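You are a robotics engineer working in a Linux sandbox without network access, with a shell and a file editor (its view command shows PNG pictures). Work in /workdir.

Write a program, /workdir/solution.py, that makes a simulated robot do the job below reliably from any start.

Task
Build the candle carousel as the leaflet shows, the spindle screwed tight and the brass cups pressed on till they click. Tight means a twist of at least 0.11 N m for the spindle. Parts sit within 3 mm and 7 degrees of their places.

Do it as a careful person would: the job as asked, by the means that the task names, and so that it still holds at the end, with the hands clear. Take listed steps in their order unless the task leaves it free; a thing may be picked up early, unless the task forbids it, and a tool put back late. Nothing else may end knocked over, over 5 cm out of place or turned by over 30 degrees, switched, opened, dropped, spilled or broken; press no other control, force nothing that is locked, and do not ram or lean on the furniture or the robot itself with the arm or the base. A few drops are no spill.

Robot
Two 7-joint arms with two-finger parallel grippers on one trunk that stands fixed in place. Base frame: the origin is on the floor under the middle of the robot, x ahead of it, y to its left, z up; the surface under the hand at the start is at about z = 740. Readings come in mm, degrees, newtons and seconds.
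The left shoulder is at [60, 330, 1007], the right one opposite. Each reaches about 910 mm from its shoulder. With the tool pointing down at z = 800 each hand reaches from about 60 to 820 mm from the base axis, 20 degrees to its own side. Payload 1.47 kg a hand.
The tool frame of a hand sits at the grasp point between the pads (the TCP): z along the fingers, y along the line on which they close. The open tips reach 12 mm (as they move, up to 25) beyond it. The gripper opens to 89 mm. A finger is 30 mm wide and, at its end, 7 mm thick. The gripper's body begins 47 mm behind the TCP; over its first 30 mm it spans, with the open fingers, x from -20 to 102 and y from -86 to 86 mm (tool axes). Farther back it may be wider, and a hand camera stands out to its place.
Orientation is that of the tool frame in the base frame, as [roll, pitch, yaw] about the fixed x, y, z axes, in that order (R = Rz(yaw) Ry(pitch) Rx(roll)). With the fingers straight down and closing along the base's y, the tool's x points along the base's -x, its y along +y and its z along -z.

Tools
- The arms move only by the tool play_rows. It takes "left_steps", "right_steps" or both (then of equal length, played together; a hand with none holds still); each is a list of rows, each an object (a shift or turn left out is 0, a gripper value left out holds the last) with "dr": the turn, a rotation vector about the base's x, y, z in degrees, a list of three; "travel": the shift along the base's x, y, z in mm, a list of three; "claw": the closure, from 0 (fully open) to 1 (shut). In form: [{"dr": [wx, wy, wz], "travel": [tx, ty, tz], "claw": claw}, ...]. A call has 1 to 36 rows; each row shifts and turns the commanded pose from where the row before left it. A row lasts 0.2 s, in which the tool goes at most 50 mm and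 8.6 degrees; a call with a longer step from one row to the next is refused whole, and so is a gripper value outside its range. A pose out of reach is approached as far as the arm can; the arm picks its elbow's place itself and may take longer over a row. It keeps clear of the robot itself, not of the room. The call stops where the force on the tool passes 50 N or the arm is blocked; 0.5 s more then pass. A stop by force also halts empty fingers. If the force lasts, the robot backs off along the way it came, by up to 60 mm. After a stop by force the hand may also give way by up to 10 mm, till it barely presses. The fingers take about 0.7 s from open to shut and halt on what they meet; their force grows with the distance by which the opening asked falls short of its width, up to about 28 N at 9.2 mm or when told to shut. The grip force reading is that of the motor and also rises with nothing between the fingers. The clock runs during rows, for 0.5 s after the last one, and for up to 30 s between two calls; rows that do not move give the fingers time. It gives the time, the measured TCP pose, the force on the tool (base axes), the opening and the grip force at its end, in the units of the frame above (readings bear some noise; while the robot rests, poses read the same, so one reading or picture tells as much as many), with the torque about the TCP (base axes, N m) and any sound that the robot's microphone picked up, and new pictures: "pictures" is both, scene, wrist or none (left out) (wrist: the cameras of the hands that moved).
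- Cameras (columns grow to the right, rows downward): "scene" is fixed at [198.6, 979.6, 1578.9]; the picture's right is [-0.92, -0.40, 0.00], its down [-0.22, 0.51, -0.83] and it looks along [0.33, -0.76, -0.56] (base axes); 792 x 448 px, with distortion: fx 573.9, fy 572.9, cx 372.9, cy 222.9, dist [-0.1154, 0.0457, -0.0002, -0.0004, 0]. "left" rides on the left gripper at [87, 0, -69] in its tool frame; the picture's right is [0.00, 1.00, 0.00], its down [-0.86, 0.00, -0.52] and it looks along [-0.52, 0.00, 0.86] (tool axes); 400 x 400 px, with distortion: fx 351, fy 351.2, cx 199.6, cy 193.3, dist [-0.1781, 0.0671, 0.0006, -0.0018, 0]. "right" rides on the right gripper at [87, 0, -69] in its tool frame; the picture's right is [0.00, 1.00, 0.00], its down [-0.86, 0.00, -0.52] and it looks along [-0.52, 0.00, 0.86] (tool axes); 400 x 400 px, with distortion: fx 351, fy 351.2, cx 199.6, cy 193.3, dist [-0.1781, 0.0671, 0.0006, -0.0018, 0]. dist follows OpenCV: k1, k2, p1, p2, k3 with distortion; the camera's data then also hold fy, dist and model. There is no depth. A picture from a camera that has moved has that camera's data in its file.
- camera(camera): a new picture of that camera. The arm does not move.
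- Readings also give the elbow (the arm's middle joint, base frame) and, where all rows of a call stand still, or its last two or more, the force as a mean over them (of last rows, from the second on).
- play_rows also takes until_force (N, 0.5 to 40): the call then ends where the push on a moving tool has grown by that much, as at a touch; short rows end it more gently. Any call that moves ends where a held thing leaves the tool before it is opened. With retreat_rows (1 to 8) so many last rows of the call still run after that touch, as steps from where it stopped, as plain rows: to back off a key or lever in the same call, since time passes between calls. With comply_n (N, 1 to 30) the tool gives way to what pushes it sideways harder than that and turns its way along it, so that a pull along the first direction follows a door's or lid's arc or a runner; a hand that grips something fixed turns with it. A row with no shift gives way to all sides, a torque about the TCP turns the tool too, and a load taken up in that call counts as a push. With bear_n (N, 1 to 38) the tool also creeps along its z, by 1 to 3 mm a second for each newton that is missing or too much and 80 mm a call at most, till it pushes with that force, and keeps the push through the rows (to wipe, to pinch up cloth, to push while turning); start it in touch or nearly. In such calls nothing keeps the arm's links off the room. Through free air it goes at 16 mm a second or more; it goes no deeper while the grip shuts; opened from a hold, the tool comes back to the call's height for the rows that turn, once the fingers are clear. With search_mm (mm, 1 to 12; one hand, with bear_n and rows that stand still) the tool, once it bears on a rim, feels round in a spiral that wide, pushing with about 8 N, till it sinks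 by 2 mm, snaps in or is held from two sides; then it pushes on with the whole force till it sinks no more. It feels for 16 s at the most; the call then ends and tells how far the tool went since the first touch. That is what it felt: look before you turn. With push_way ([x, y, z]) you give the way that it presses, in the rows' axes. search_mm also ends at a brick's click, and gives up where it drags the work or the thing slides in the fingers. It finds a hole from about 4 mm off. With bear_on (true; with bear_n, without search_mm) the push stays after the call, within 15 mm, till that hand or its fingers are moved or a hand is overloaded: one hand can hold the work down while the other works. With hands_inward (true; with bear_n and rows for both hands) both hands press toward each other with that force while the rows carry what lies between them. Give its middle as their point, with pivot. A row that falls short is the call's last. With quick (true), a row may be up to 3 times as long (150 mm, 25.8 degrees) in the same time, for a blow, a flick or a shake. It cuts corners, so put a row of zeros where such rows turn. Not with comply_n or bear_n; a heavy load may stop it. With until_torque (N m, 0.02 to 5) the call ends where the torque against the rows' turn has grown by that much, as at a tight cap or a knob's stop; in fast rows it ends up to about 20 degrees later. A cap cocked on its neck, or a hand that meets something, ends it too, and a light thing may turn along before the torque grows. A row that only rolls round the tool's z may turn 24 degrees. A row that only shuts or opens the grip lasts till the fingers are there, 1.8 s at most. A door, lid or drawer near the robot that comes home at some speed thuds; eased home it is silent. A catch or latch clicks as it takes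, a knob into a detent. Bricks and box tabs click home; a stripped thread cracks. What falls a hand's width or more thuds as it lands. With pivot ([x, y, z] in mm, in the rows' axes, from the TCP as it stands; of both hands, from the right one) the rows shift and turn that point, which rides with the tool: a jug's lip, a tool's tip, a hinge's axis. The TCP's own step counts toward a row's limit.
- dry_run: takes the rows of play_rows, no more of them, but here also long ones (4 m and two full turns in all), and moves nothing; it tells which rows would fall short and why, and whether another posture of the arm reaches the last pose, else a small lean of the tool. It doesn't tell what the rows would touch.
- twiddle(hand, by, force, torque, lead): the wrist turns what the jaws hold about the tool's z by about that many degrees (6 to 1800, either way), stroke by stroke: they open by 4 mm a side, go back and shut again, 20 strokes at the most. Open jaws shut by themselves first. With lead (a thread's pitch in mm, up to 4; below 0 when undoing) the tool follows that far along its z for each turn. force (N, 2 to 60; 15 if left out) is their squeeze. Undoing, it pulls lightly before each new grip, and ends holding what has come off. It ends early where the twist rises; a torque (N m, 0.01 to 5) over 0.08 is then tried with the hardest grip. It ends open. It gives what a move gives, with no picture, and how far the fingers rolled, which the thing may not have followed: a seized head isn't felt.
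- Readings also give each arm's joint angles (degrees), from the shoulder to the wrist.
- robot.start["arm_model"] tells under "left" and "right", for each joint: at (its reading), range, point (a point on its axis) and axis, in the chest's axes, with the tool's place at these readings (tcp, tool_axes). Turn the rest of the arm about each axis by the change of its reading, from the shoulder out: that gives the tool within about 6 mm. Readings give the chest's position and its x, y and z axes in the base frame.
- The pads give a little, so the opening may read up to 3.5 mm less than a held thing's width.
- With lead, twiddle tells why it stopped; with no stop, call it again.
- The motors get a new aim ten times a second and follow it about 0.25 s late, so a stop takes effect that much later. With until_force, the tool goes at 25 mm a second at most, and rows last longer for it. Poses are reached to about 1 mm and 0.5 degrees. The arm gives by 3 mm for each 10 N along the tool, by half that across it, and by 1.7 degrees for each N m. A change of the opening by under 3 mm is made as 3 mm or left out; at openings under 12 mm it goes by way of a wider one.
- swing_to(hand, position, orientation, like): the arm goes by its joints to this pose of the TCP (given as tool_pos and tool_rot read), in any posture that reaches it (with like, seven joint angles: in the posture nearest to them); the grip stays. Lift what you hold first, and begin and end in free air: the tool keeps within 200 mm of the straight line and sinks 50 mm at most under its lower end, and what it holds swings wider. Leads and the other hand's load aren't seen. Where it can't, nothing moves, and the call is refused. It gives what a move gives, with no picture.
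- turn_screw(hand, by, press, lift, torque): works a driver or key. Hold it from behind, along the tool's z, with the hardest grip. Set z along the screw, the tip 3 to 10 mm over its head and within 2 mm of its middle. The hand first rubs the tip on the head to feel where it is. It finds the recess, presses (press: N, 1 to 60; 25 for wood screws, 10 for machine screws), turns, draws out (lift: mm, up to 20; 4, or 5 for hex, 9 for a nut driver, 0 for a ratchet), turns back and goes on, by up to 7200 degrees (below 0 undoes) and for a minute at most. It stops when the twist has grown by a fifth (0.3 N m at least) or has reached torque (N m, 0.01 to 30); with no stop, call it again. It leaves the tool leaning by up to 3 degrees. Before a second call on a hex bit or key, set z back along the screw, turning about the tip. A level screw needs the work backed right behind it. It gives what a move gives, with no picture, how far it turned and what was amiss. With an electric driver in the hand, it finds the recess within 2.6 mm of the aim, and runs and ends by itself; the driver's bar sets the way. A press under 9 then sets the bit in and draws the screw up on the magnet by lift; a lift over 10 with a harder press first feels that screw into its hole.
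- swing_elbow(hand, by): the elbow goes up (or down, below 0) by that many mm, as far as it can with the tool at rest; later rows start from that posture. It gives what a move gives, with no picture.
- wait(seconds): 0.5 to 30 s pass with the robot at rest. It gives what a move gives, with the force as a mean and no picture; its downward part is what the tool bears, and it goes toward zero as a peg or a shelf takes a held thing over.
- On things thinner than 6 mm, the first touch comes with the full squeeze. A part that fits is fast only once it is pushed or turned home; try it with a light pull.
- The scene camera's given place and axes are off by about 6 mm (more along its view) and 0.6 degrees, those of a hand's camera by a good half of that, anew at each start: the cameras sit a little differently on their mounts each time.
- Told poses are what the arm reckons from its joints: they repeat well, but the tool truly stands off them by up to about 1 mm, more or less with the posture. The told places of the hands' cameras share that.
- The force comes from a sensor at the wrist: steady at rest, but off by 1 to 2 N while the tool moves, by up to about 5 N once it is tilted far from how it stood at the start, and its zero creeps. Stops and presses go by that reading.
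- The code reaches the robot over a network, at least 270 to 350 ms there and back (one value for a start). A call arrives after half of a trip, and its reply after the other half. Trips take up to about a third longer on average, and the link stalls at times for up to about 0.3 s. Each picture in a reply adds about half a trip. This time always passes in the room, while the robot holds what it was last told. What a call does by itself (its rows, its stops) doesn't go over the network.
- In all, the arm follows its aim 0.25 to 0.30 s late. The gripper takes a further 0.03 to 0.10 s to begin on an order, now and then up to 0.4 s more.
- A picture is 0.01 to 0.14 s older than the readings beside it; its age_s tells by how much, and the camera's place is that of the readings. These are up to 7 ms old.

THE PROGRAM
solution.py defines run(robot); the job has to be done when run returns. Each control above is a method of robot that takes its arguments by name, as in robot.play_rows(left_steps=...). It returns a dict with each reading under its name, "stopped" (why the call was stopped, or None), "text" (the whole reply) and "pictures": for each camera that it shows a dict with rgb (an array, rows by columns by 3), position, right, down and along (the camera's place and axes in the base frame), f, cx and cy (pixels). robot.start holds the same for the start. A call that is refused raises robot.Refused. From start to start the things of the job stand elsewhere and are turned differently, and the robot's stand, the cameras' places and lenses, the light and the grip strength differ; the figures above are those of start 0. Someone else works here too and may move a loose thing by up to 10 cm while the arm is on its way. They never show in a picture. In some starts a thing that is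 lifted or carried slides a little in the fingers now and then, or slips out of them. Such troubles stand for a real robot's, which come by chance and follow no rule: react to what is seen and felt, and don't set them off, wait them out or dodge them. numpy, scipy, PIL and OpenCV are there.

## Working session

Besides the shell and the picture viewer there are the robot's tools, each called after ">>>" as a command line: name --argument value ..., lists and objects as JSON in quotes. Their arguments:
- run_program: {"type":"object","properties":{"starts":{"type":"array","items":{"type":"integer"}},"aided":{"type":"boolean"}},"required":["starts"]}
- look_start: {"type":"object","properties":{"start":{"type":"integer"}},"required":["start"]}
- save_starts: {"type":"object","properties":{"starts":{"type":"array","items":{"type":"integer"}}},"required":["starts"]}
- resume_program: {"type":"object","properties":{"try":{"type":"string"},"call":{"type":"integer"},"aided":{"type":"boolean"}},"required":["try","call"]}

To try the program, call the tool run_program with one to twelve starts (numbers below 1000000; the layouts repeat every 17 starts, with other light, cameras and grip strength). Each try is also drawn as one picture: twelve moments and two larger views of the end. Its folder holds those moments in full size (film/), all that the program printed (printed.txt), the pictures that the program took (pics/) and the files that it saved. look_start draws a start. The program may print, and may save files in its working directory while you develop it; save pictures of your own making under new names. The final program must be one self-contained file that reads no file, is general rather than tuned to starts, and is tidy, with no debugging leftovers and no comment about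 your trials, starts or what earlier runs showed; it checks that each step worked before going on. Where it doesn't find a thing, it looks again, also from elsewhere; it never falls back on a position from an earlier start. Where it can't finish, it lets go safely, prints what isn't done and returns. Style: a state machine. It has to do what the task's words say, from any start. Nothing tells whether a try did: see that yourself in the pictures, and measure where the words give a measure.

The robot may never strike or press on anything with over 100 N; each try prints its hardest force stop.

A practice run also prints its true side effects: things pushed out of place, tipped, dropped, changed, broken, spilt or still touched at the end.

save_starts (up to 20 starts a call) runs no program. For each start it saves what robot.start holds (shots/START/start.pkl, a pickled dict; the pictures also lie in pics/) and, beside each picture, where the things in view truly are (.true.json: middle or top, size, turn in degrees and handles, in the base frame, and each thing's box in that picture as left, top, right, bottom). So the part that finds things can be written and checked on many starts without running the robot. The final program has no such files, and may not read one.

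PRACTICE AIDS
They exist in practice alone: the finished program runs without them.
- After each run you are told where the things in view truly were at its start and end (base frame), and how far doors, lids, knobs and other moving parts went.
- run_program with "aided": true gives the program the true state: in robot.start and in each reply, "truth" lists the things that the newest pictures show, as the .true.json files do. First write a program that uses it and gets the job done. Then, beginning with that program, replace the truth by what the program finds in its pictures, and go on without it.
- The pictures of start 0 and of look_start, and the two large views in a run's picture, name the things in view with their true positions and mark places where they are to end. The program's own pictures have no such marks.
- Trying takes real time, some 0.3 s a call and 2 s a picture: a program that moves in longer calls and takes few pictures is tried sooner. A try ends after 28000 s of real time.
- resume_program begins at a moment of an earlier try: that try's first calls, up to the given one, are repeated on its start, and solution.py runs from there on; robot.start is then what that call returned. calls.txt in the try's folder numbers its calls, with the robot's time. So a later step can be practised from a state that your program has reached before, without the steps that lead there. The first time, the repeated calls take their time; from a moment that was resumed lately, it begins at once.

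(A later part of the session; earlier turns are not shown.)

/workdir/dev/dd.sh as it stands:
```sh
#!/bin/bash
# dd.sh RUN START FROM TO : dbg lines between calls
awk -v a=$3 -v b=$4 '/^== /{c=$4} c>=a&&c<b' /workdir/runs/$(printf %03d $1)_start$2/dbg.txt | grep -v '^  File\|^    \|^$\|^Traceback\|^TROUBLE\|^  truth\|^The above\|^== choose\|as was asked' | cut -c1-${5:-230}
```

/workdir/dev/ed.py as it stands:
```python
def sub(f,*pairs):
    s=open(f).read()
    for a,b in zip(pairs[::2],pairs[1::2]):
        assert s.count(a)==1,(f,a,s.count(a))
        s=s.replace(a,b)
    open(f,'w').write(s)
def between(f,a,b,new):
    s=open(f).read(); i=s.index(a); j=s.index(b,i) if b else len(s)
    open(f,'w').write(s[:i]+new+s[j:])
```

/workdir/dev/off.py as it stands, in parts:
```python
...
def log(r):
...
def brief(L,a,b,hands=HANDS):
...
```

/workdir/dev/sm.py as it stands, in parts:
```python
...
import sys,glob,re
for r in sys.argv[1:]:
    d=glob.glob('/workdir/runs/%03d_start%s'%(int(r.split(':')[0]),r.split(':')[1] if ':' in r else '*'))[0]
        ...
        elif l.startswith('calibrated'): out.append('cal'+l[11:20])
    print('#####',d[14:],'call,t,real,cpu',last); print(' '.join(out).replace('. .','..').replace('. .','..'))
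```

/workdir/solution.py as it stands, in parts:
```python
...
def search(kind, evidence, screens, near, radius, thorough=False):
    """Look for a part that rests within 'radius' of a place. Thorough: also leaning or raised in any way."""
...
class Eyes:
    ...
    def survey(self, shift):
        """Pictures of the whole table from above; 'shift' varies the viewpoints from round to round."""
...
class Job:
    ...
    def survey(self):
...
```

>>> run_program --starts '[1,3,5,6,7,11,12,13,14,15,16]' --aided true

```text
start 1: the program ran to its end; ended at 1817 s after 913 calls; force stops 0; side effects: none; picture: runs/020_start1/film.png
truly, at the start (base frame, mm): carousel base middle [597.0, 7.0, 756.0], turned -89.0 degrees; beeswax candle middle [610.0, 295.0, 777.0], turned -90.0 degrees; beeswax candle middle [610.0, 245.0, 777.0], turned -90.0 degrees; beeswax candle middle [610.0, 195.0, 777.0], turned -90.0 degrees; rotor hub middle [391.0, 59.0, 772.0], turned 180.0 degrees; rotor vane middle [410.0, -44.0, 750.0], turned 109.0 degrees; rotor vane middle [887.0, -256.0, 750.0], turned -89.0 degrees; rotor vane middle [695.0, -367.0, 750.0], turned 142.0 degrees; rotor vane middle [524.0, -387.0, 750.0], turned -111.0 degrees; rotor vane middle [679.0, -194.0, 749.0], turned -121.0 degrees; rotor vane middle [475.0, -169.0, 750.0], turned -151.0 degrees; candle cup middle [727.0, 33.0, 752.0], turned 139.0 degrees; candle cup middle [488.0, 154.0, 752.0], turned 100.0 degrees; candle cup middle [554.0, 226.0, 752.0], turned -140.0 degrees; spindle middle [722.0, 177.0, 754.0], turned -50.0 degrees; wick pin middle [691.0, 441.0, 823.0], turned -90.0 degrees
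truly, at the end (base frame, mm): carousel base middle [369.0, 210.0, 756.0], turned -98.0 degrees; beeswax candle middle [348.0, 261.0, 804.0], turned 112.0 degrees; beeswax candle middle [335.0, 166.0, 804.0], turned -21.0 degrees; beeswax candle middle [424.0, 203.0, 804.0], turned 46.0 degrees; rotor hub middle [369.0, 209.0, 962.0], turned 174.0 degrees; rotor vane middle [438.0, 203.0, 977.0], turned -6.0 degrees; rotor vane middle [301.0, 217.0, 978.0], turned 173.0 degrees; rotor vane middle [398.0, 146.0, 977.0], turned -66.0 degrees; rotor vane middle [409.0, 266.0, 978.0], turned 54.0 degrees; rotor vane middle [341.0, 272.0, 978.0], turned 114.0 degrees; rotor vane middle [329.0, 153.0, 978.0], turned -126.0 degrees; candle cup middle [348.0, 261.0, 774.0], turned 76.0 degrees; candle cup middle [423.0, 203.0, 774.0], turned 119.0 degrees; candle cup middle [335.0, 166.0, 774.0], turned -102.0 degrees; spindle middle [369.0, 210.0, 857.0], turned -92.0 degrees; spacer middle [500.0, 505.0, 750.0], turned -90.0 degrees
aim: the hub doesn't show below the vane
The carousel is built.

start 3: the program ran to its end; ended at 1924 s after 992 calls; force stops 0; side effects: none; picture: runs/020_start3/film.png
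truly, at the start (base frame, mm): carousel base middle [596.0, 54.0, 756.0], turned -84.0 degrees; beeswax candle middle [610.0, 295.0, 777.0], turned -90.0 degrees; beeswax candle middle [610.0, 245.0, 777.0], turned -90.0 degrees; beeswax candle middle [610.0, 195.0, 777.0], turned -90.0 degrees; rotor hub middle [507.0, -150.0, 772.0], turned 42.0 degrees; rotor vane middle [767.0, -52.0, 750.0], turned -92.0 degrees; rotor vane middle [696.0, 247.0, 750.0], turned 63.0 degrees; rotor vane middle [632.0, -139.0, 750.0], turned -147.0 degrees; rotor vane middle [680.0, -271.0, 750.0], turned 52.0 degrees; rotor vane middle [591.0, -302.0, 750.0], turned -45.0 degrees; rotor vane middle [858.0, -365.0, 750.0], turned 16.0 degrees; candle cup middle [731.0, 361.0, 752.0], turned 55.0 degrees; candle cup middle [503.0, 221.0, 752.0], turned -152.0 degrees; candle cup middle [575.0, 409.0, 752.0], turned -101.0 degrees; spindle middle [359.0, 178.0, 754.0], turned 21.0 degrees; spacer middle [500.0, 575.0, 750.0], turned -90.0 degrees
truly, at the end (base frame, mm): carousel base middle [413.0, 36.0, 756.0], turned 100.0 degrees; rotor hub middle [412.0, 37.0, 962.0], turned 75.0 degrees; rotor vane middle [345.0, 19.0, 976.0], turned -164.0 degrees; rotor vane middle [429.0, 104.0, 976.0], turned 75.0 degrees; rotor vane middle [461.0, -11.0, 981.0], turned -45.0 degrees; rotor vane middle [394.0, -30.0, 979.0], turned -105.0 degrees; rotor vane middle [362.0, 86.0, 975.0], turned 135.0 degrees; rotor vane middle [478.0, 55.0, 979.0], turned 15.0 degrees; spacer middle [500.0, 505.0, 750.0], turned -90.0 degrees; spacer middle [500.0, 575.0, 750.0], turned -90.0 degrees; wick pin middle [691.0, 441.0, 823.0], turned -90.0 degrees; thumb nut middle [580.0, 505.0, 748.0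], turned 90.0 degrees; wick pin middle [691.0, 480.0, 823.0], turned -90.0 degrees; wick pin middle [691.0, 519.0, 823.0], turned -90.0 degrees; wick pin middle [691.0, 558.0, 823.0], turned -90.0 degrees; thumb nut middle [580.0, 575.0, 748.0], turned 90.0 degrees
aim: the candle doesn't come to rest over its seat
The carousel is built.

start 5: the program ran to its end; ended at 1995 s after 1008 calls; force stops 0; side effects: none; picture: runs/020_start5/film.png
truly, at the start (base frame, mm): carousel base middle [399.0, -34.0, 756.0], turned 15.0 degrees; beeswax candle middle [610.0, 295.0, 777.0], turned -90.0 degrees; beeswax candle middle [610.0, 245.0, 777.0], turned -90.0 degrees; beeswax candle middle [610.0, 195.0, 777.0], turned -90.0 degrees; rotor hub middle [439.0, -241.0, 772.0], turned 65.0 degrees; rotor vane middle [725.0, -37.0, 750.0], turned -17.0 degrees; rotor vane middle [810.0, -304.0, 750.0], turned -63.0 degrees; rotor vane middle [568.0, -4.0, 750.0], turned -161.0 degrees; rotor vane middle [698.0, -220.0, 767.0], turned -180.0 degrees; rotor vane middle [698.0, -270.0, 767.0], turned -180.0 degrees; rotor vane middle [608.0, -374.0, 750.0], turned -99.0 degrees; candle cup middle [657.0, 184.0, 752.0], turned 9.0 degrees; candle cup middle [313.0, 275.0, 752.0], turned 132.0 degrees; candle cup middle [733.0, 135.0, 752.0], turned 133.0 degrees; spindle middle [610.0, 379.0, 754.0], turned 124.0 degrees; wick pin middle [691.0, 441.0, 823.0], turned -90.0 degrees
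truly, at the end (base frame, mm): carousel base middle [383.0, 127.0, 756.0], turned -173.0 degrees; beeswax candle middle [332.0, 148.0, 804.0], turned 141.0 degrees; beeswax candle middle [427.0, 160.0, 804.0], turned 68.0 degrees; beeswax candle middle [390.0, 72.0, 804.0], turned -12.0 degrees; rotor hub middle [383.0, 127.0, 962.0], turned 102.0 degrees; rotor vane middle [317.0, 148.0, 978.0], turned 162.0 degrees; rotor vane middle [448.0, 106.0, 978.0], turned -18.0 degrees; rotor vane middle [397.0, 59.0, 978.0], turned -78.0 degrees; rotor vane middle [332.0, 80.0, 978.0], turned -138.0 degrees; rotor vane middle [433.0, 174.0, 978.0], turned 42.0 degrees; rotor vane middle [368.0, 194.0, 978.0], turned 102.0 degrees; candle cup middle [390.0, 72.0, 774.0], turned 85.0 degrees; candle cup middle [427.0, 160.0, 774.0], turned 151.0 degrees; candle cup middle [332.0, 148.0, 774.0], turned -7.0 degrees; spindle middle [383.0, 127.0, 857.0], turned -52.0 degrees; spacer middle [500.0, 505.0, 750.0], turned -90.0 degrees
pick: the left hand shut to 0 mm on a width of 6 mm
put_down: the right arm was stopped: stopped (right hand): the arm was blocked; the commanded pose is now the measured one
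hand_over: the vane has slipped out of the fingers
bring: the vane has slipped out of the fingers
The carousel is built.

start 6: the program ran to its end; ended at 2016 s after 990 calls; force stops 0; side effects: none; picture: runs/020_start6/film.png
truly, at the start (base frame, mm): carousel base middle [502.0, -72.0, 756.0], turned 75.0 degrees; beeswax candle middle [610.0, 195.0, 777.0], turned -90.0 degrees; beeswax candle middle [610.0, 145.0, 777.0], turned -90.0 degrees; beeswax candle middle [610.0, 95.0, 777.0], turned -90.0 degrees; rotor hub middle [557.0, -278.0, 772.0], turned -169.0 degrees; rotor vane middle [698.0, -170.0, 767.0], turned -180.0 degrees; rotor vane middle [686.0, -99.0, 750.0], turned 141.0 degrees; rotor vane middle [710.0, -292.0, 759.0], turned -46.0 degrees; rotor vane middle [443.0, -286.0, 750.0], turned 102.0 degrees; rotor vane middle [921.0, -285.0, 750.0], turned 58.0 degrees; rotor vane middle [740.0, -515.0, 750.0], turned -90.0 degrees; candle cup middle [693.0, 199.0, 752.0], turned 30.0 degrees; candle cup middle [624.0, 287.0, 752.0], turned 173.0 degrees; candle cup middle [694.0, 56.0, 752.0], turned -33.0 degrees; spindle middle [484.0, 201.0, 754.0], turned 45.0 degrees; wick pin middle [691.0, 341.0, 823.0], turned -90.0 degrees
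truly, at the end (base frame, mm): carousel base middle [410.0, -14.0, 756.0], turned 37.0 degrees; beeswax candle middle [377.0, 30.0, 804.0], turned -133.0 degrees; beeswax candle middle [465.0, -8.0, 804.0], turned 142.0 degrees; rotor hub middle [410.0, -14.0, 962.0], turned -136.0 degrees; rotor vane middle [359.0, -61.0, 978.0], turned -137.0 degrees; rotor vane middle [393.0, 53.0, 976.0], turned 103.0 degrees; rotor vane middle [460.0, 34.0, 977.0], turned 43.0 degrees; rotor vane middle [476.0, -33.0, 979.0], turned -16.0 degrees; rotor vane middle [925.0, -285.0, 750.0], turned 58.0 degrees; rotor vane middle [740.0, -515.0, 750.0], turned -90.0 degrees; candle cup middle [465.0, -8.0, 774.0], turned -88.0 degrees; candle cup middle [389.0, -65.0, 774.0], turned -171.0 degrees; candle cup middle [377.0, 30.0, 774.0], turned -50.0 degrees; spacer middle [500.0, 405.0, 750.0], turned -90.0 degrees; spacer middle [500.0, 475.0, 750.0], turned -90.0 degrees; thumb nut middle [580.0, 405.0, 748.0], turned 90.0 degrees
Not done: 2 vane(s) not mounted

start 7: the program ran to its end; ended at 1976 s after 985 calls; force stops 0; side effects: none; picture: runs/020_start7/film.png
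truly, at the start (base frame, mm): carousel base middle [657.0, -4.0, 756.0], turned -90.0 degrees; beeswax candle middle [660.0, 245.0, 777.0], turned -90.0 degrees; beeswax candle middle [660.0, 195.0, 777.0], turned -90.0 degrees; beeswax candle middle [660.0, 145.0, 777.0], turned -90.0 degrees; rotor hub middle [459.0, -190.0, 772.0], turned -6.0 degrees; rotor vane middle [810.0, -74.0, 750.0], turned -91.0 degrees; rotor vane middle [748.0, -170.0, 767.0], turned -180.0 degrees; rotor vane middle [830.0, -343.0, 750.0], turned -99.0 degrees; rotor vane middle [690.0, -453.0, 750.0], turned 133.0 degrees; rotor vane middle [730.0, -346.0, 750.0], turned 72.0 degrees; rotor vane middle [648.0, -249.0, 750.0], turned 51.0 degrees; candle cup middle [494.0, 70.0, 752.0], turned 72.0 degrees; candle cup middle [403.0, 259.0, 752.0], turned -82.0 degrees; candle cup middle [761.0, 123.0, 752.0], turned 57.0 degrees; spindle middle [699.0, 213.0, 754.0], turned -94.0 degrees; pouring plate middle [555.0, 750.0, 758.0], turned -90.0 degrees
truly, at the end (base frame, mm): carousel base middle [386.0, -27.0, 756.0], turned 92.0 degrees; beeswax candle middle [411.0, 21.0, 804.0], turned -126.0 degrees; beeswax candle middle [415.0, -74.0, 804.0], turned -17.0 degrees; beeswax candle middle [331.0, -30.0, 804.0], turned -58.0 degrees; rotor hub middle [386.0, -27.0, 962.0], turned 28.0 degrees; rotor vane middle [383.0, -96.0, 978.0], turned -92.0 degrees; rotor vane middle [389.0, 42.0, 978.0], turned 88.0 degrees; rotor vane middle [328.0, 10.0, 978.0], turned 148.0 degrees; rotor vane middle [447.0, 5.0, 978.0], turned 28.0 degrees; rotor vane middle [444.0, -64.0, 978.0], turned -32.0 degrees; rotor vane middle [325.0, -60.0, 978.0], turned -152.0 degrees; candle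 cup middle [412.0, 21.0, 774.0], turned 94.0 degrees; candle cup middle [331.0, -29.0, 774.0], turned -148.0 degrees; candle cup middle [415.0, -74.0, 774.0], turned 147.0 degrees; spindle middle [386.0, -27.0, 857.0], turned -37.0 degrees; spacer middle [550.0, 455.0, 750.0], turned -90.0 degrees
bring: the cup has slipped out of the fingers
pick: the right hand shut to 0 mm on a width of 19.8 mm
The carousel is built.

start 11: the program ran to its end; ended at 1944 s after 999 calls; force stops 0; side effects: none; picture: runs/020_start11/film.png
truly, at the start (base frame, mm): carousel base middle [574.0, -35.0, 756.0], turned 0.0 degrees; beeswax candle middle [610.0, 245.0, 777.0], turned -90.0 degrees; beeswax candle middle [610.0, 195.0, 777.0], turned -90.0 degrees; beeswax candle middle [610.0, 145.0, 777.0], turned -90.0 degrees; rotor hub middle [526.0, -361.0, 772.0], turned 135.0 degrees; rotor vane middle [454.0, -205.0, 750.0], turned -153.0 degrees; rotor vane middle [698.0, -170.0, 767.0], turned -180.0 degrees; rotor vane middle [715.0, -230.0, 758.0], turned -23.0 degrees; rotor vane middle [694.0, -400.0, 750.0], turned 58.0 degrees; rotor vane middle [698.0, -320.0, 767.0], turned -180.0 degrees; rotor vane middle [592.0, -226.0, 750.0], turned 16.0 degrees; candle cup middle [721.0, 126.0, 752.0], turned -105.0 degrees; candle cup middle [382.0, 36.0, 752.0], turned 71.0 degrees; candle cup middle [687.0, 305.0, 752.0], turned 136.0 degrees; spindle middle [544.0, 251.0, 754.0], turned -86.0 degrees; wick pin middle [691.0, 391.0, 823.0], turned -90.0 degrees
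truly, at the end (base frame, mm): carousel base middle [501.0, 35.0, 756.0], turned -139.0 degrees; beeswax candle middle [537.0, -7.0, 804.0], turned -19.0 degrees; beeswax candle middle [519.0, 87.0, 804.0], turned -176.0 degrees; beeswax candle middle [447.0, 24.0, 804.0], turned -103.0 degrees; rotor hub middle [500.0, 34.0, 962.0], turned 170.0 degrees; rotor vane middle [543.0, 86.0, 982.0], turned 50.0 degrees; rotor vane middle [432.0, 45.0, 976.0], turned 170.0 degrees; rotor vane middle [456.0, -20.0, 974.0], turned -130.0 degrees; rotor vane middle [568.0, 22.0, 979.0], turned -9.0 degrees; rotor vane middle [475.0, 98.0, 980.0], turned 110.0 degrees; rotor vane middle [523.0, -32.0, 976.0], turned -70.0 degrees; candle cup middle [447.0, 24.0, 774.0], turned -123.0 degrees; candle cup middle [518.0, 87.0, 774.0], turned 95.0 degrees; candle cup middle [537.0, -7.0, 774.0], turned 143.0 degrees; spindle middle [501.0, 35.0, 857.0], turned -77.0 degrees; spacer middle [500.0, 455.0, 750.0], turned -90.0 degrees
aim: the hub doesn't show below the vane
aim: the hub doesn't show below the vane
aim: the hub doesn't show below the vane
The carousel is built.

start 12: the program ran to its end; ended at 1755 s after 940 calls; force stops 0; side effects: none; picture: runs/020_start12/film.png
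truly, at the start (base frame, mm): carousel base middle [527.0, 6.0, 756.0], turned -171.0 degrees; beeswax candle middle [660.0, 245.0, 777.0], turned -90.0 degrees; beeswax candle middle [660.0, 195.0, 777.0], turned -90.0 degrees; beeswax candle middle [660.0, 145.0, 777.0], turned -90.0 degrees; rotor hub middle [529.0, -182.0, 772.0], turned 17.0 degrees; rotor vane middle [671.0, -82.0, 750.0], turned -120.0 degrees; rotor vane middle [748.0, -170.0, 767.0], turned -180.0 degrees; rotor vane middle [748.0, -220.0, 767.0], turned -180.0 degrees; rotor vane middle [787.0, -324.0, 760.0], turned 15.0 degrees; rotor vane middle [652.0, -269.0, 750.0], turned 144.0 degrees; rotor vane middle [592.0, -396.0, 750.0], turned -105.0 degrees; candle cup middle [750.0, 99.0, 752.0], turned 154.0 degrees; candle cup middle [564.0, 266.0, 752.0], turned -131.0 degrees; candle cup middle [680.0, 48.0, 752.0], turned -94.0 degrees; spindle middle [759.0, -34.0, 754.0], turned 156.0 degrees; wick pin middle [741.0, 391.0, 823.0], turned -90.0 degrees
truly, at the end (base frame, mm): carousel base middle [415.0, 55.0, 756.0], turned -92.0 degrees; beeswax candle middle [389.0, 103.0, 804.0], turned -152.0 degrees; beeswax candle middle [470.0, 53.0, 804.0], turned 27.0 degrees; rotor hub middle [415.0, 55.0, 962.0], turned 41.0 degrees; rotor vane middle [363.0, 10.0, 978.0], turned -139.0 degrees; rotor vane middle [402.0, 123.0, 978.0], turned 101.0 degrees; rotor vane middle [428.0, -13.0, 978.0], turned -79.0 degrees; rotor vane middle [350.0, 77.0, 978.0], turned 162.0 degrees; rotor vane middle [480.0, 32.0, 978.0], turned -19.0 degrees; rotor vane middle [467.0, 100.0, 978.0], turned 41.0 degrees; candle cup middle [389.0, 103.0, 774.0], turned 37.0 degrees; candle cup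 middle [386.0, 8.0, 774.0], turned -112.0 degrees; candle cup middle [470.0, 53.0, 774.0], turned 173.0 degrees; spindle middle [415.0, 55.0, 857.0], turned 99.0 degrees
pick: the right hand shut to 0 mm on a width of 43.3 mm
The carousel is built.

start 13: the program ran to its end; ended at 1777 s after 921 calls; force stops 0; side effects: none; picture: runs/020_start13/film.png
truly, at the start (base frame, mm): carousel base middle [601.0, -28.0, 756.0], turned -86.0 degrees; beeswax candle middle [610.0, 245.0, 777.0], turned -90.0 degrees; beeswax candle middle [610.0, 195.0, 777.0], turned -90.0 degrees; beeswax candle middle [610.0, 145.0, 777.0], turned -90.0 degrees; rotor hub middle [435.0, -236.0, 772.0], turned 79.0 degrees; rotor vane middle [593.0, -195.0, 750.0], turned 64.0 degrees; rotor vane middle [677.0, -290.0, 750.0], turned -96.0 degrees; rotor vane middle [735.0, 13.0, 750.0], turned -136.0 degrees; rotor vane middle [848.0, -307.0, 750.0], turned -44.0 degrees; rotor vane middle [676.0, -421.0, 750.0], turned 44.0 degrees; rotor vane middle [452.0, -351.0, 750.0], turned 49.0 degrees; candle cup middle [470.0, 89.0, 752.0], turned -174.0 degrees; candle cup middle [668.0, 114.0, 752.0], turned -116.0 degrees; candle cup middle [511.0, 171.0, 752.0], turned 175.0 degrees; spindle middle [682.0, 254.0, 754.0], turned -111.0 degrees
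truly, at the end (base frame, mm): carousel base middle [391.0, -50.0, 756.0], turned -150.0 degrees; beeswax candle middle [419.0, -98.0, 804.0], turned -31.0 degrees; beeswax candle middle [419.0, -2.0, 804.0], turned 161.0 degrees; beeswax candle middle [337.0, -50.0, 804.0], turned -125.0 degrees; rotor hub middle [391.0, -49.0, 962.0], turned 108.0 degrees; rotor vane middle [437.0, 3.0, 976.0], turned 47.0 degrees; rotor vane middle [344.0, -99.0, 979.0], turned -132.0 degrees; rotor vane middle [323.0, -34.0, 976.0], turned 168.0 degrees; rotor vane middle [370.0, 17.0, 974.0], turned 108.0 degrees; rotor vane middle [458.0, -63.0, 980.0], turned -13.0 degrees; rotor vane middle [412.0, -114.0, 981.0], turned -72.0 degrees; candle cup middle [336.0, -50.0, 774.0], turned 173.0 degrees; candle cup middle [419.0, -97.0, 774.0], turned -52.0 degrees; candle cup middle [419.0, -2.0, 774.0], turned 44.0 degrees; spindle middle [391.0, -50.0, 857.0], turned 52.0 degrees; thumb nut middle [580.0, 455.0, 748.0], turned 90.0 degrees
The carousel is built.

start 14: the program ran to its end; ended at 1869 s after 926 calls; force stops 0; side effects: none; picture: runs/020_start14/film.png
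truly, at the start (base frame, mm): carousel base middle [648.0, -83.0, 756.0], turned 14.0 degrees; beeswax candle middle [610.0, 195.0, 777.0], turned -90.0 degrees; beeswax candle middle [610.0, 145.0, 777.0], turned -90.0 degrees; beeswax candle middle [610.0, 95.0, 777.0], turned -90.0 degrees; rotor hub middle [417.0, -190.0, 772.0], turned -116.0 degrees; rotor vane middle [611.0, -248.0, 750.0], turned 54.0 degrees; rotor vane middle [484.0, -327.0, 750.0], turned -144.0 degrees; rotor vane middle [799.0, -368.0, 750.0], turned -104.0 degrees; rotor vane middle [737.0, -526.0, 750.0], turned -62.0 degrees; rotor vane middle [697.0, -290.0, 750.0], turned 75.0 degrees; rotor vane middle [698.0, -420.0, 767.0], turned -180.0 degrees; candle cup middle [674.0, 160.0, 752.0], turned 161.0 degrees; candle cup middle [530.0, 278.0, 752.0], turned 11.0 degrees; candle cup middle [486.0, 53.0, 752.0], turned -176.0 degrees; spindle middle [682.0, 70.0, 754.0], turned 33.0 degrees; wick pin middle [691.0, 341.0, 823.0], turned -90.0 degrees
truly, at the end (base frame, mm): carousel base middle [372.0, 143.0, 756.0], turned -133.0 degrees; beeswax candle middle [320.0, 127.0, 804.0], turned 178.0 degrees; beeswax candle middle [413.0, 105.0, 804.0], turned -2.0 degrees; beeswax candle middle [384.0, 197.0, 804.0], turned 145.0 degrees; rotor hub middle [373.0, 143.0, 962.0], turned -77.0 degrees; rotor vane middle [358.0, 210.0, 978.0], turned 103.0 degrees; rotor vane middle [439.0, 123.0, 976.0], turned -17.0 degrees; rotor vane middle [423.0, 190.0, 977.0], turned 43.0 degrees; rotor vane middle [307.0, 162.0, 979.0], turned 164.0 degrees; rotor vane middle [323.0, 95.0, 979.0], turned -137.0 degrees; rotor vane middle [389.0, 75.0, 977.0], turned -77.0 degrees; candle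 cup middle [319.0, 126.0, 774.0], turned -167.0 degrees; candle cup middle [384.0, 196.0, 774.0], turned -164.0 degrees; candle cup middle [412.0, 105.0, 774.0], turned -100.0 degrees; spindle middle [372.0, 143.0, 857.0], turned -21.0 degrees; spacer middle [500.0, 405.0, 750.0], turned -90.0 degrees
The carousel is built.

start 15: the program ran to its end; ended at 1733 s after 931 calls; force stops 0; side effects: none; picture: runs/020_start15/film.png
truly, at the start (base frame, mm): carousel base middle [604.0, 60.0, 756.0], turned -94.0 degrees; beeswax candle middle [610.0, 295.0, 777.0], turned -90.0 degrees; beeswax candle middle [610.0, 245.0, 777.0], turned -90.0 degrees; beeswax candle middle [610.0, 195.0, 777.0], turned -90.0 degrees; rotor hub middle [421.0, -77.0, 772.0], turned 84.0 degrees; rotor vane middle [690.0, -140.0, 749.0], turned -100.0 degrees; rotor vane middle [564.0, -166.0, 750.0], turned 64.0 degrees; rotor vane middle [847.0, -223.0, 750.0], turned -25.0 degrees; rotor vane middle [463.0, -189.0, 750.0], turned 155.0 degrees; rotor vane middle [684.0, -270.0, 750.0], turned 55.0 degrees; candle cup middle [554.0, 391.0, 752.0], turned -55.0 degrees; candle cup middle [540.0, 290.0, 752.0], turned 129.0 degrees; candle cup middle [449.0, 328.0, 752.0], turned 110.0 degrees; spindle middle [697.0, 324.0, 754.0], turned -119.0 degrees; wick pin middle [691.0, 441.0, 823.0], turned -90.0 degrees; spacer middle [500.0, 505.0, 750.0], turned -90.0 degrees
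truly, at the end (base frame, mm): carousel base middle [398.0, 109.0, 756.0], turned 22.0 degrees; beeswax candle middle [378.0, 160.0, 804.0], turned 88.0 degrees; beeswax candle middle [453.0, 101.0, 804.0], turned 23.0 degrees; beeswax candle middle [364.0, 66.0, 804.0], turned -27.0 degrees; rotor hub middle [398.0, 109.0, 962.0], turned 104.0 degrees; rotor vane middle [464.0, 90.0, 978.0], turned -16.0 degrees; rotor vane middle [348.0, 62.0, 978.0], turned -136.0 degrees; rotor vane middle [414.0, 42.0, 978.0], turned -76.0 degrees; rotor vane middle [332.0, 129.0, 978.0], turned 164.0 degrees; rotor vane middle [382.0, 176.0, 978.0], turned 104.0 degrees; rotor vane middle [448.0, 157.0, 978.0], turned 44.0 degrees; candle cup middle [378.0, 160.0, 774.0], turned 124.0 degrees; candle cup middle [453.0, 101.0, 774.0], turned 4.0 degrees; candle cup middle [364.0, 66.0, 774.0], turned 60.0 degrees; spindle middle [398.0, 109.0, 857.0], turned -40.0 degrees; spacer middle [500.0, 505.0, 750.0], turned -90.0 degrees
The carousel is built.

start 16: the program ran to its end; ended at 1761 s after 876 calls; force stops 0; side effects: none; picture: runs/020_start16/film.png
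truly, at the start (base frame, mm): carousel base middle [655.0, 37.0, 756.0], turned -87.0 degrees; beeswax candle middle [660.0, 295.0, 777.0], turned -90.0 degrees; beeswax candle middle [660.0, 245.0, 777.0], turned -90.0 degrees; beeswax candle middle [660.0, 195.0, 777.0], turned -90.0 degrees; rotor hub middle [566.0, -208.0, 772.0], turned -173.0 degrees; rotor vane middle [748.0, -70.0, 767.0], turned -180.0 degrees; rotor vane middle [775.0, 217.0, 750.0], turned -46.0 degrees; rotor vane middle [737.0, -183.0, 764.0], turned 1.0 degrees; rotor vane middle [843.0, -305.0, 750.0], turned -111.0 degrees; rotor vane middle [748.0, -270.0, 767.0], turned -180.0 degrees; rotor vane middle [748.0, -320.0, 767.0], turned -180.0 degrees; candle cup middle [798.0, 33.0, 752.0], turned -87.0 degrees; candle cup middle [522.0, 120.0, 752.0], turned 74.0 degrees; candle cup middle [399.0, 135.0, 752.0], turned -59.0 degrees; spindle middle [615.0, 256.0, 754.0], turned 75.0 degrees; spacer middle [550.0, 505.0, 750.0], turned -90.0 degrees
truly, at the end (base frame, mm): carousel base middle [394.0, -49.0, 756.0], turned 45.0 degrees; beeswax candle middle [447.0, -35.0, 804.0], turned 113.0 degrees; beeswax candle middle [379.0, -102.0, 804.0], turned -76.0 degrees; beeswax candle middle [355.0, -10.0, 804.0], turned -111.0 degrees; rotor hub middle [394.0, -48.0, 962.0], turned -153.0 degrees; rotor vane middle [455.0, -15.0, 976.0], turned 27.0 degrees; rotor vane middle [452.0, -84.0, 980.0], turned -33.0 degrees; rotor vane middle [336.0, -10.0, 976.0], turned 148.0 degrees; rotor vane middle [397.0, 22.0, 974.0], turned 87.0 degrees; rotor vane middle [391.0, -116.0, 982.0], turned -93.0 degrees; rotor vane middle [332.0, -78.0, 980.0], turned -153.0 degrees; candle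 cup middle [380.0, -102.0, 774.0], turned 89.0 degrees; candle cup middle [355.0, -10.0, 774.0], turned 39.0 degrees; candle cup middle [447.0, -35.0, 774.0], turned -2.0 degrees; spindle middle [394.0, -49.0, 857.0], turned -73.0 degrees
pick: the base has slipped out of the fingers
The carousel is built.
```

```bash
cd /workdir/dev; cp ../solution.py sol_020.py
python3 - <<'P'
from ed import *
sub('sm.py',"    print('#####'","    out=[o for o in ' '.join(out).replace('. .','..').replace('. .','..').split('\\n') if ALL or re.search(r'!!|PD|drag|survey[1-9]|c(\\d\\d\\d|[5-9]\\d\\.)|P\\d+ $| S-?\\d|\\.\\.\\.|t\\S+!|\\{',o)]; out=['\\n'.join(re.sub(r'\\{\\d+ play_rows[^}]*(sank|first touch)[^}]*\\}','',o) for o in out)]\n    print('#####'",
"for r in sys.argv[1:]:","ALL='-a' in sys.argv\nargs=[a for a in sys.argv[1:] if a!='-a']\nif len(args)==1 and ':' not in args[0]: args=['%s:%s'%(args[0],d.split('start')[1]) for d in sorted(glob.glob('/workdir/runs/%03d_start*'%int(args[0])))]\nfor r in args:")
P
python3 sm.py 20 | cut -c1-250; grep -h leant /workdir/runs/020*/dbg.txt | cut -c1-250
```

```text
##### 020_start1 call,t,real,cpu ('911', '1809', '1925', '255')
 candle:L364 P373 (l g5 c8.21) b A384 ... M408 t-0.08 
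 vane:L685 P690 (r g54 c30.9) b H698 b A719 !!Trouble: the hub doesn't show below the vane!! R I726 b A735 .. M753 t0.30 
 vane:L826 P832 (r g82 c33.4) b H843 b A879 .. M898 t15.9  S-2.03 I906
##### 020_start11 call,t,real,cpu ('997', '1937', '1996', '264')
 spindle:L73 P79 (l g0 c24.7) b H91 b A110 ... M136 t5.45 CS143 screw_in151 tighten177 tw -0.01 (0.35 0.32) I191 
 vane:L717 P725 (r g880 c104.0) b H734 PD734 
 vane:L813 P819 (r g0 c21.9) b A833 .... M862 t-1.60 
 vane:L868 P877 (r g580 c95.1) b H887 PD887 
 vane:L893 P899 (l g31 c30.9) b H912 b A937 !!Trouble: the hub doesn't show below the vane!! R I942 b A951 !!Trouble: the hub doesn't show below the vane!! R I955 b A962 !!Trouble: the hub doesn't show below the vane!! R I966 b A974 .. M990 t-0.69
##### 020_start12 call,t,real,cpu ('937', '1748', '1863', '242')
 spindle:L73 P77 (r g15 c38.2) b H89 b A114 .. M133 t5.53 CS139 screw_in145 {163 twiddle it turns too hard, or the strokes slip, at about 0.18 N m ()} tighten170 tws 0.00 (0.34 0.26) I182 
 candle:L425 P432 (l g5 c8.97) b A445 ... M469 t0.65 
 vane:L514 P523 (r g28 c27.2) b H534 b A557 . b A563 .. M580 t14.6  S-2.33 
 vane:L814 P820 drag820 
 vane:L828 P835 (r g847 c122.9) !!Trouble: the right hand shut to 0 mm on a width of 43.3 mm!! R I849 
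##### 020_start13 call,t,real,cpu ('920', '1771', '1953', '260')
 candle:L437 P444 (l g5 c9.31) b A457 ... M480 t0.04 
 vane:L851 P857 (r g69 c40.3) b H867 b A891 .. M906 t14.8  S-2.44 I914
##### 020_start14 call,t,real,cpu ('922', '1862', '1940', '245')
 cup:L236 P245 (l g5 c10.5) b A260 ... M283 t1.57 <snap> 
 candle:L348 P359 (l g5 c7.27) b A373 .... M404 t-0.86 
 vane:L664 P670 (r g204 c68.8) b H682 b A706 .. M724 t-0.68 
 vane:L730 P737 (r g0 c18.8) b A752 ... M775 t-0.62 
 vane:L843 P849 (r g13 c35.5) b H859 rf b A883 ... M908 t14.5  S-1.40 I916
##### 020_start15 call,t,real,cpu ('930', '1727', '1822', '234')
 candle:L420 P429 (l g7 c8.89) b A444 ... M467 t0.74 
 vane:L711 P717 (r g17 c54.0) b H728 H734 b A753 .. M771 t-1.75 
 vane:L777 P783 (r g69 c32.7) b H792 b A815 ... M840 t-0.65 
##### 020_start16 call,t,real,cpu ('872', '1758', '1860', '245')
 base:L50 P56 (r g1 c13.2) rf !!Trouble: the base has slipped out of the fingers!! R I65 
 candle:L404 P411 (l g5 c9.08) b A424 .... M453 t-0.99 
 vane:L573 P582 (r g82 c33.2) b H593 b A613 .. M631 t14.5  S-1.40 
 vane:L638 P645 (r g0 c19.3) b A658 .. M676 t14.7  S-1.09 
 vane:L683 P690 (r g0 c19.1) b A703 .. M720 t15.0  S-1.39 
 vane:L793 P800 (r g82 c30.9) b H808 b rf A836 .. M853 t13.5  S-2.40 I861 CS868
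##### 020_start3 call,t,real,cpu ('990', '1916', '2010', '260')
 candle:L439 P446 (l g5 c8.19) b A458 ..... !!Trouble: the candle doesn't come to rest over its seat!! R I487 b A498 .. M516 t-0.55 
 vane:L694 P703 (r g267 c71.9) b H716 b A735 .. M753 t-0.86 
 vane:L759 P764 (r g69 c52.4) b H775 b A795 .. M814 t0.73 
 vane:L822 P828 (r g29 c28.9) b H839 b A865 ... M894 t14.7  S-1.52 
##### 020_start5 call,t,real,cpu ('1003', '1987', '2033', '259')
 base:L50 P55 (l g1 c11.4) !!Trouble: the left hand shut to 0 mm on a width of 6 mm!! R I67 
 hub:L495 P503 (r g1 c3.19) b A518 .. M535 t17.1  S-1.80 
 vane:L605 P613 (r g769 c114.4) b H622 PD622 {626 swing_to stopped (right hand): the arm was blocked; the commanded pose is now the measured one (th} !!Trouble: the right arm was stopped: stopped (right hand): the arm was blocked; the command!! R I62
 vane:L641 P649 (r g29 c26.0) b H664 rf !!Trouble: the vane has slipped out of the fingers!! R I669 CS675 
 vane:L685 P689 (r g307 c40.0) b H702 b A724 ... M748 t-0.47 
 vane:L754 P759 (r g0 c29.7) b rf !!Trouble: the vane has slipped out of the fingers!! R I769 
##### 020_start6 call,t,real,cpu ('982', '2002', '1998', '265')
 candle:L339 P350 (l g5 c7.67) b A362 ... M385 t-0.51 
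 candle:L439 P446 (l g3 c8.52) b A456 ... M477 t-0.14 
 vane:L652 P662 (r g0 c19.7) b A675 .. M692 t13.8  S-3.11 
 vane:L699 P706 (r g884 c103.1) b H718 PD718 
 vane:L785 P792 drag792 
 vane:L807 P812 drag812 
 vane:L830 P836 drag836 
 vane:L852 P858 drag858 
 vane:L877 P882 drag882 
 vane:L898 P903 drag903 
 vane:L922 P928 drag928 
 vane:L944 P949 drag949 
 vane:L965 P970 drag970 
##### 020_start7 call,t,real,cpu ('982', '1970', '2013', '263')
 cup:L196 P201 (l g5 c9.77) b rf !!Trouble: the cup has slipped out of the fingers!! R I214 
 cup:L272 P276 (r g30 c62.6) b H289 b A307 . M319 t1.12 <snap> 
 candle:L423 P430 (l g5 c8.17) b A444 ... M468 t0.44 
 vane:L668 P675 drag675 
 vane:L691 P695 (r g891 c113.0) !!Trouble: the right hand shut to 0 mm on a width of 19.8 mm!! R I706 
 vane:L772 P779 (r g123 c57.5) b H791 b A816 .. M832 t-0.33 
   call 626 swing_to stopped (right hand): the arm was blocked; the commanded pose is now the measured one (the right forearm leant on something, up to 26 N)
```

```bash
cd /workdir/dev; ./dd.sh 20 6 792 860 170 | grep -v 'refit'; ./dd.sh 20 7 675 720 170 | grep -v 'refit\|host\|seated';  ./dd.sh 20 12 820 870 170 | grep -v 'refit\|host\|seated'
```

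```text
== pick call 792 t 1561 real 1660 cpu 207 vane
== drag call 792 t 1561 real 1660 cpu 207 vane
drag right 58.9 [-77.9 -45.0 0.00] [900.6 -312.8 775.1] [0.57 -0.00 -0.82] [1.53 76.9 -0.67 40.5 -0.56 27.6 2.00]
  pressed [0.55 0.91 0.51] [-1.40 0.10 1.40]
  dragged [-76.0 -43.8 -6.49] [0.40 1.80 4.20]
== locate call 801 t 1584 real 1678 cpu 209 vane
  search vane [919.3 -269.1 755.0] 135 ([921.8 -263.1 752.9] 0.96 173 0.82)
== locate call 807 t 1597 real 1690 cpu 212 vane
== pick call 812 t 1608 real 1699 cpu 214 vane
== drag call 812 t 1608 real 1700 cpu 214 vane
drag right 59.0 [-77.9 -45.0 0.00] [901.3 -312.9 775.0] [0.57 -0.00 -0.82] [1.50 77.3 -0.63 39.7 -0.60 28.0 2.00]
  pressed [0.21 0.24 0.17] [-1.20 0.00 1.40]
  dragged [-76.4 -43.9 -6.43] [0.10 1.60 3.70]
== locate call 823 t 1633 real 1718 cpu 216 vane
  search vane [919.0 -265.7 755.0] 142 ([922.7 -262.5 752.9] 0.98 170 0.79)
== locate call 830 t 1648 real 1731 cpu 219 vane
== pick call 836 t 1661 real 1741 cpu 220 vane
== drag call 836 t 1661 real 1742 cpu 221 vane
drag right 59.3 [-77.9 -45.0 0.00] [901.6 -312.6 775.4] [0.57 -0.00 -0.82] [1.55 77.4 -0.70 39.4 -0.52 28.2 2.00]
  pressed [0.48 0.10 -0.20] [-1.20 0.30 1.60]
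  dragged [-76.2 -44.1 -6.90] [0.20 1.70 3.60]
== locate call 845 t 1684 real 1759 cpu 223 vane
  search vane [918.9 -265.2 755.0] 144 ([922.9 -262.6 753.0] 0.98 169 0.80)
== locate call 852 t 1699 real 1773 cpu 226 vane
== pick call 858 t 1713 real 1783 cpu 228 vane
== drag call 858 t 1713 real 1784 cpu 228 vane
drag right 59.5 [-77.9 -45.0 0.00] [902.2 -312.7 775.2] [0.57 -0.00 -0.82] [1.53 77.9 -0.67 38.6 -0.55 28.5 2.00]
  pressed [-0.59 0.16 0.14] [-1.40 0.60 1.00]
  dragged [-77.0 -44.4 -6.36] [0.30 1.30 3.70]
== pick call 675 t 1397 real 1472 cpu 199 vane
== drag call 675 t 1397 real 1473 cpu 200 vane
drag right 59.3 [-45.0 77.9 0.00] [809.7 -38.0 774.2] [0.54 0.20 -0.82] [21.0 63.9 0.32 65.2 -3.33 15.9 4.00]
  pressed [0.72 0.56 0.14] [-0.10 0.10 0.20]
  dragged [-44.2 76.6 -6.26] [0.60 -2.60 4.10]
== locate call 684 t 1419 real 1489 cpu 201 vane
  search vane [814.7 -81.0 755.0] 103 ([812.4 -93.8 752.7] 0.97 182 0.86)
  search vane [846.3 -67.4 755.0] 26 None
== locate call 691 t 1434 real 1503 cpu 205 vane
  search vane [845.5 -67.4 755.0] 20 None
== pick call 695 t 1442 real 1509 cpu 207 vane
pick right 891 113.0 [25.9 61.3 -3.10 68.6 -63.6 22.5 88.0] [0.70 -0.10 -0.71]
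  before 0.94 317 0.88 (0.41 0.22)
  in [1.21 0.67 0.30] [0.00 0.00 -0.40]
  shut 0.00 19.8 22.4 [-0.30 -0.50 3.00]
<run_path>.Trouble: the right hand shut to 0 mm on a width of 19.8 mm
== recover call 704 t 1459 real 1520 cpu 209 vane
== inspect call 706 t 1463 real 1522 cpu 209 vane
== locate call 713 t 1475 real 1533 cpu 211 vane
== pick call 820 t 1541 real 1672 cpu 212 vane
== drag call 820 t 1541 real 1672 cpu 213 vane
drag right 68.8 [-0.00 -35.0 0.00] [822.8 -311.4 786.9] [0.34 -0.00 -0.94] [1.58 58.7 -0.14 64.2 -0.68 37.0 2.00]
  pressed [0.10 0.16 -4.55] [1.10 0.40 0.10]
  dragged [0.00 -34.7 -9.85] [2.10 0.50 1.40]
== locate call 828 t 1560 real 1688 cpu 215 vane
  search vane [813.6 -327.4 755.0] 28 ([806.8 -334.5 761.3] 0.99 93 0.59)
== pick call 835 t 1575 real 1701 cpu 217 vane
pick right 847 122.9 [16.3 45.3 -18.0 93.5 124.2 11.8 146.0] [0.74 0.07 -0.66]
  before 0.98 169 0.76 (1.28 0.29)
  in [-0.47 0.30 0.30] [0.80 0.10 -0.40]
  shut 0.00 43.3 21.9 [0.90 0.30 -0.50]
<run_path>.Trouble: the right hand shut to 0 mm on a width of 43.3 mm
== recover call 847 t 1598 real 1716 cpu 219 vane
== inspect call 849 t 1601 real 1718 cpu 219 vane
== locate call 859 t 1618 real 1735 cpu 223 vane
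  search vane [825.9 -418.0 755.0] 134 ([815.8 -413.2 753.0] 0.98 168 0.89)
== locate call 867 t 1635 real 1747 cpu 224 vane
```

```bash
cd /workdir/dev; ./dd.sh 20 6 0 55 150 | grep  'vane\|==' | head -40; tail -16 /workdir/runs/020_start6/dbg.txt | grep vane;  ./dd.sh 20 5 613 641 220 | grep -v 'refit\|host\|seated'; cat > t7.py <<'P'
from off import *
L=log((20,5)); brief(L,619,628)
P
python3 t7.py
```

```text
== orient call 0 t 0 real 0 cpu 4 None
== survey call 0 t 0 real 29 cpu 11 None
  search vane [684.0 -171.5 755.0] 217 ([667.2 -96.3 753.4] 0.95 161 0.65)
  search vane [686.6 -169.7 755.0] 214 ([684.4 -169.5 773.2] 0.99 137 0.55)
  search vane [430.2 -259.3 755.0] 149 ([432.0 -269.7 753.7] 0.97 130 0.78)
  search vane [910.9 -272.5 755.0] 145 ([923.9 -261.8 754.0] 0.92 66 0.66)
  search vane [755.6 -522.1 755.0] 40 ([754.9 -537.4 753.7] 0.96 54 0.92)
  search vane [713.0 -282.8 755.0] 10 ([732.3 -298.3 771.1] 0.89 140 0.56)
== calibrate call 20 t 43 real 130 cpu 27 None
  refit vane [667.2 -96.3 753.4] 0.97 170 0.75 6053.2
  refit vane [684.4 -169.5 773.2] 0.97 141 0.65 6610.9
  refit vane [432.0 -269.7 753.7] 0.95 127 0.83 4455.6
  refit vane [923.9 -261.8 754.0] 0.96 51 0.83 2350.1
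  refit vane [754.9 -537.4 753.7] 0.96 54 0.93 1365.9
  refit vane [732.3 -298.3 771.1] 0.99 160 0.72 6404.7
== locate call 48 t 119 real 216 cpu 39 base
== pick call 53 t 135 real 232 cpu 40 base
vane [387.4 70.5 990.5] [-0.01 0.02 1.00] mounted
vane [345.4 -74.2 992.3] [-0.01 0.02 1.00] mounted
vane [491.7 -38.1 993.7] [-0.01 0.02 1.00] mounted
vane [754.4 -533.2 753.3] [1.00 -0.01 -0.02] 
vane [470.9 46.3 992.0] [-0.01 0.02 1.00] mounted
vane [926.7 -262.5 753.1] [-0.85 0.53 0.01] 
== pick call 613 t 1281 real 1381 cpu 175 vane
pick right 769 114.4 [14.8 55.2 29.6 94.2 -117.5 65.5 134.0] [0.86 -0.27 -0.42]
   go dq 2.17 gap -21.8 [17.8 48.0 30.1 102.5 -112.6 68.2 136.5] [16.0 48.9 32.3 102.6 -113.7 69.5 136.0]
  before 0.91 307 0.92 (1.28 0.47)
  in [0.44 0.29 0.25] [-0.30 0.20 -0.40]
  shut 44.0 43.3 28.1 [-0.30 0.20 -0.50]
  slide [0.00 0.00 0.00]
== bring call 622 t 1302 real 1395 cpu 177 vane
== hand_over call 622 t 1302 real 1395 cpu 177 vane
== put_down call 622 t 1302 real 1396 cpu 177 vane
   call 626 swing_to stopped (right hand): the arm was blocked; the commanded pose is now the measured one (the right forearm leant on something, up to 26 N)
   swing dq 45.0 [-29.3 23.1 48.0 98.4 4.40 68.7 -59.5] [-7.89 51.9 40.7 67.9 -15.7 113.3 -104.5]
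<run_path>.Trouble: the right arm was stopped: stopped (right hand): the arm was blocked; the commanded pose is now the measured one
== recover call 626 t 1313 real 1406 cpu 178 vane
== inspect call 627 t 1314 real 1407 cpu 178 vane
== bring call 634 t 1325 real 1421 cpu 181 vane
== hand_over call 634 t 1325 real 1421 cpu 181 vane
== put_down call 634 t 1325 real 1421 cpu 181 vane
   swing dq 7.74 [4.50 6.00 -3.70 112.7 -11.2 78.0 -90.4] [-3.02 6.14 4.04 112.4 -11.9 78.4 -89.8]
   go dq 1.17 gap -12.6 [-3.70 57.0 32.5 86.8 1.10 102.0 -148.8] [-2.96 56.4 31.3 87.0 1.90 102.0 -149.7]
  lowered 0.03 [0.40 0.70 -0.30]
619 play_ r 1x{'travel': [18.1, -5.8, -8.6], 'dr': [0.3, -0.1, 0.3]} | t1296 [654, -15, 781] F [-0.1, -0.2, -0.6] o 54.8 [17, 50, 29, 100, -114, 66, 136] 
620 play_ r 8x{'travel': [3.8, -1.2, -1.8], 'dr': [0.0, -0.0, -0.0]} | t1298 [685, -25, 767] F [-0.3, 0.2, -0.4] o 54.8 [16, 54, 27, 94, -117, 63, 136] 
621 play_ r 1x{'claw': 1.0} | t1300 [684, -25, 766] F [-0.3, 0.2, -0.5] o 44.0 [16, 54, 27, 94, -117, 63, 136] 
622 play_ r 5x{'travel': [0.0, 0.0, 5.0], 'dr': [0.0, 0.0, 0.0]} | t1302 [684, -25, 791] F [-0.2, 0.1, -0.8] o 44.0 [16, 51, 28, 96, -115, 63, 134] 
623 play_ r 3x{'travel': [9.3, -2.7, 17.7], 'dr': [-0.0, -0.0, 0.0]} | t1305 [712, -33, 845] F [0.3, 0.1, -0.5] o 44.0 [13, 47, 28, 94, -112, 59, 127] 
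624 swing r like [14, 40, 34, 86, -72, 77, 60] | t1307 [644, -54, 900] F [0.3, 0.0, -0.5] o 44.0 [16, 40, 33, 86, -71, 76, 60] 
625 swing r like [-28, 17, 53, 98, -14, 64, -3] | t1310 [597, -140, 1016] F [0.1, 0.3, -0.2] o 44.0 [-27, 17, 52, 97, -13, 64, -3] 
626 swing r like [-8, 52, 41, 68, -16, 113, -104] | t1313 [568, -150, 961] F [0.2, 0.2, -0.5] o 44.0 [-29, 23, 48, 98, 4, 69, -60] stopped (right hand): the arm was blocked; the com
627 play_ r 1x{'claw': 1.0} | t1314 [568, -150, 961] F [0.2, 0.4, -0.4] o 44.0 [-29, 23, 48, 98, 4, 69, -59] 
628 play_ r 1x{'travel': [0.1, 0.0, 15.3], 'dr': [-0.0, -0.0, -0.1]} | t1315 [569, -150, 976] F [0.2, 0.6, -0.6] o 44.0 [-29, 22, 48, 97, 5, 71, -59] 
```

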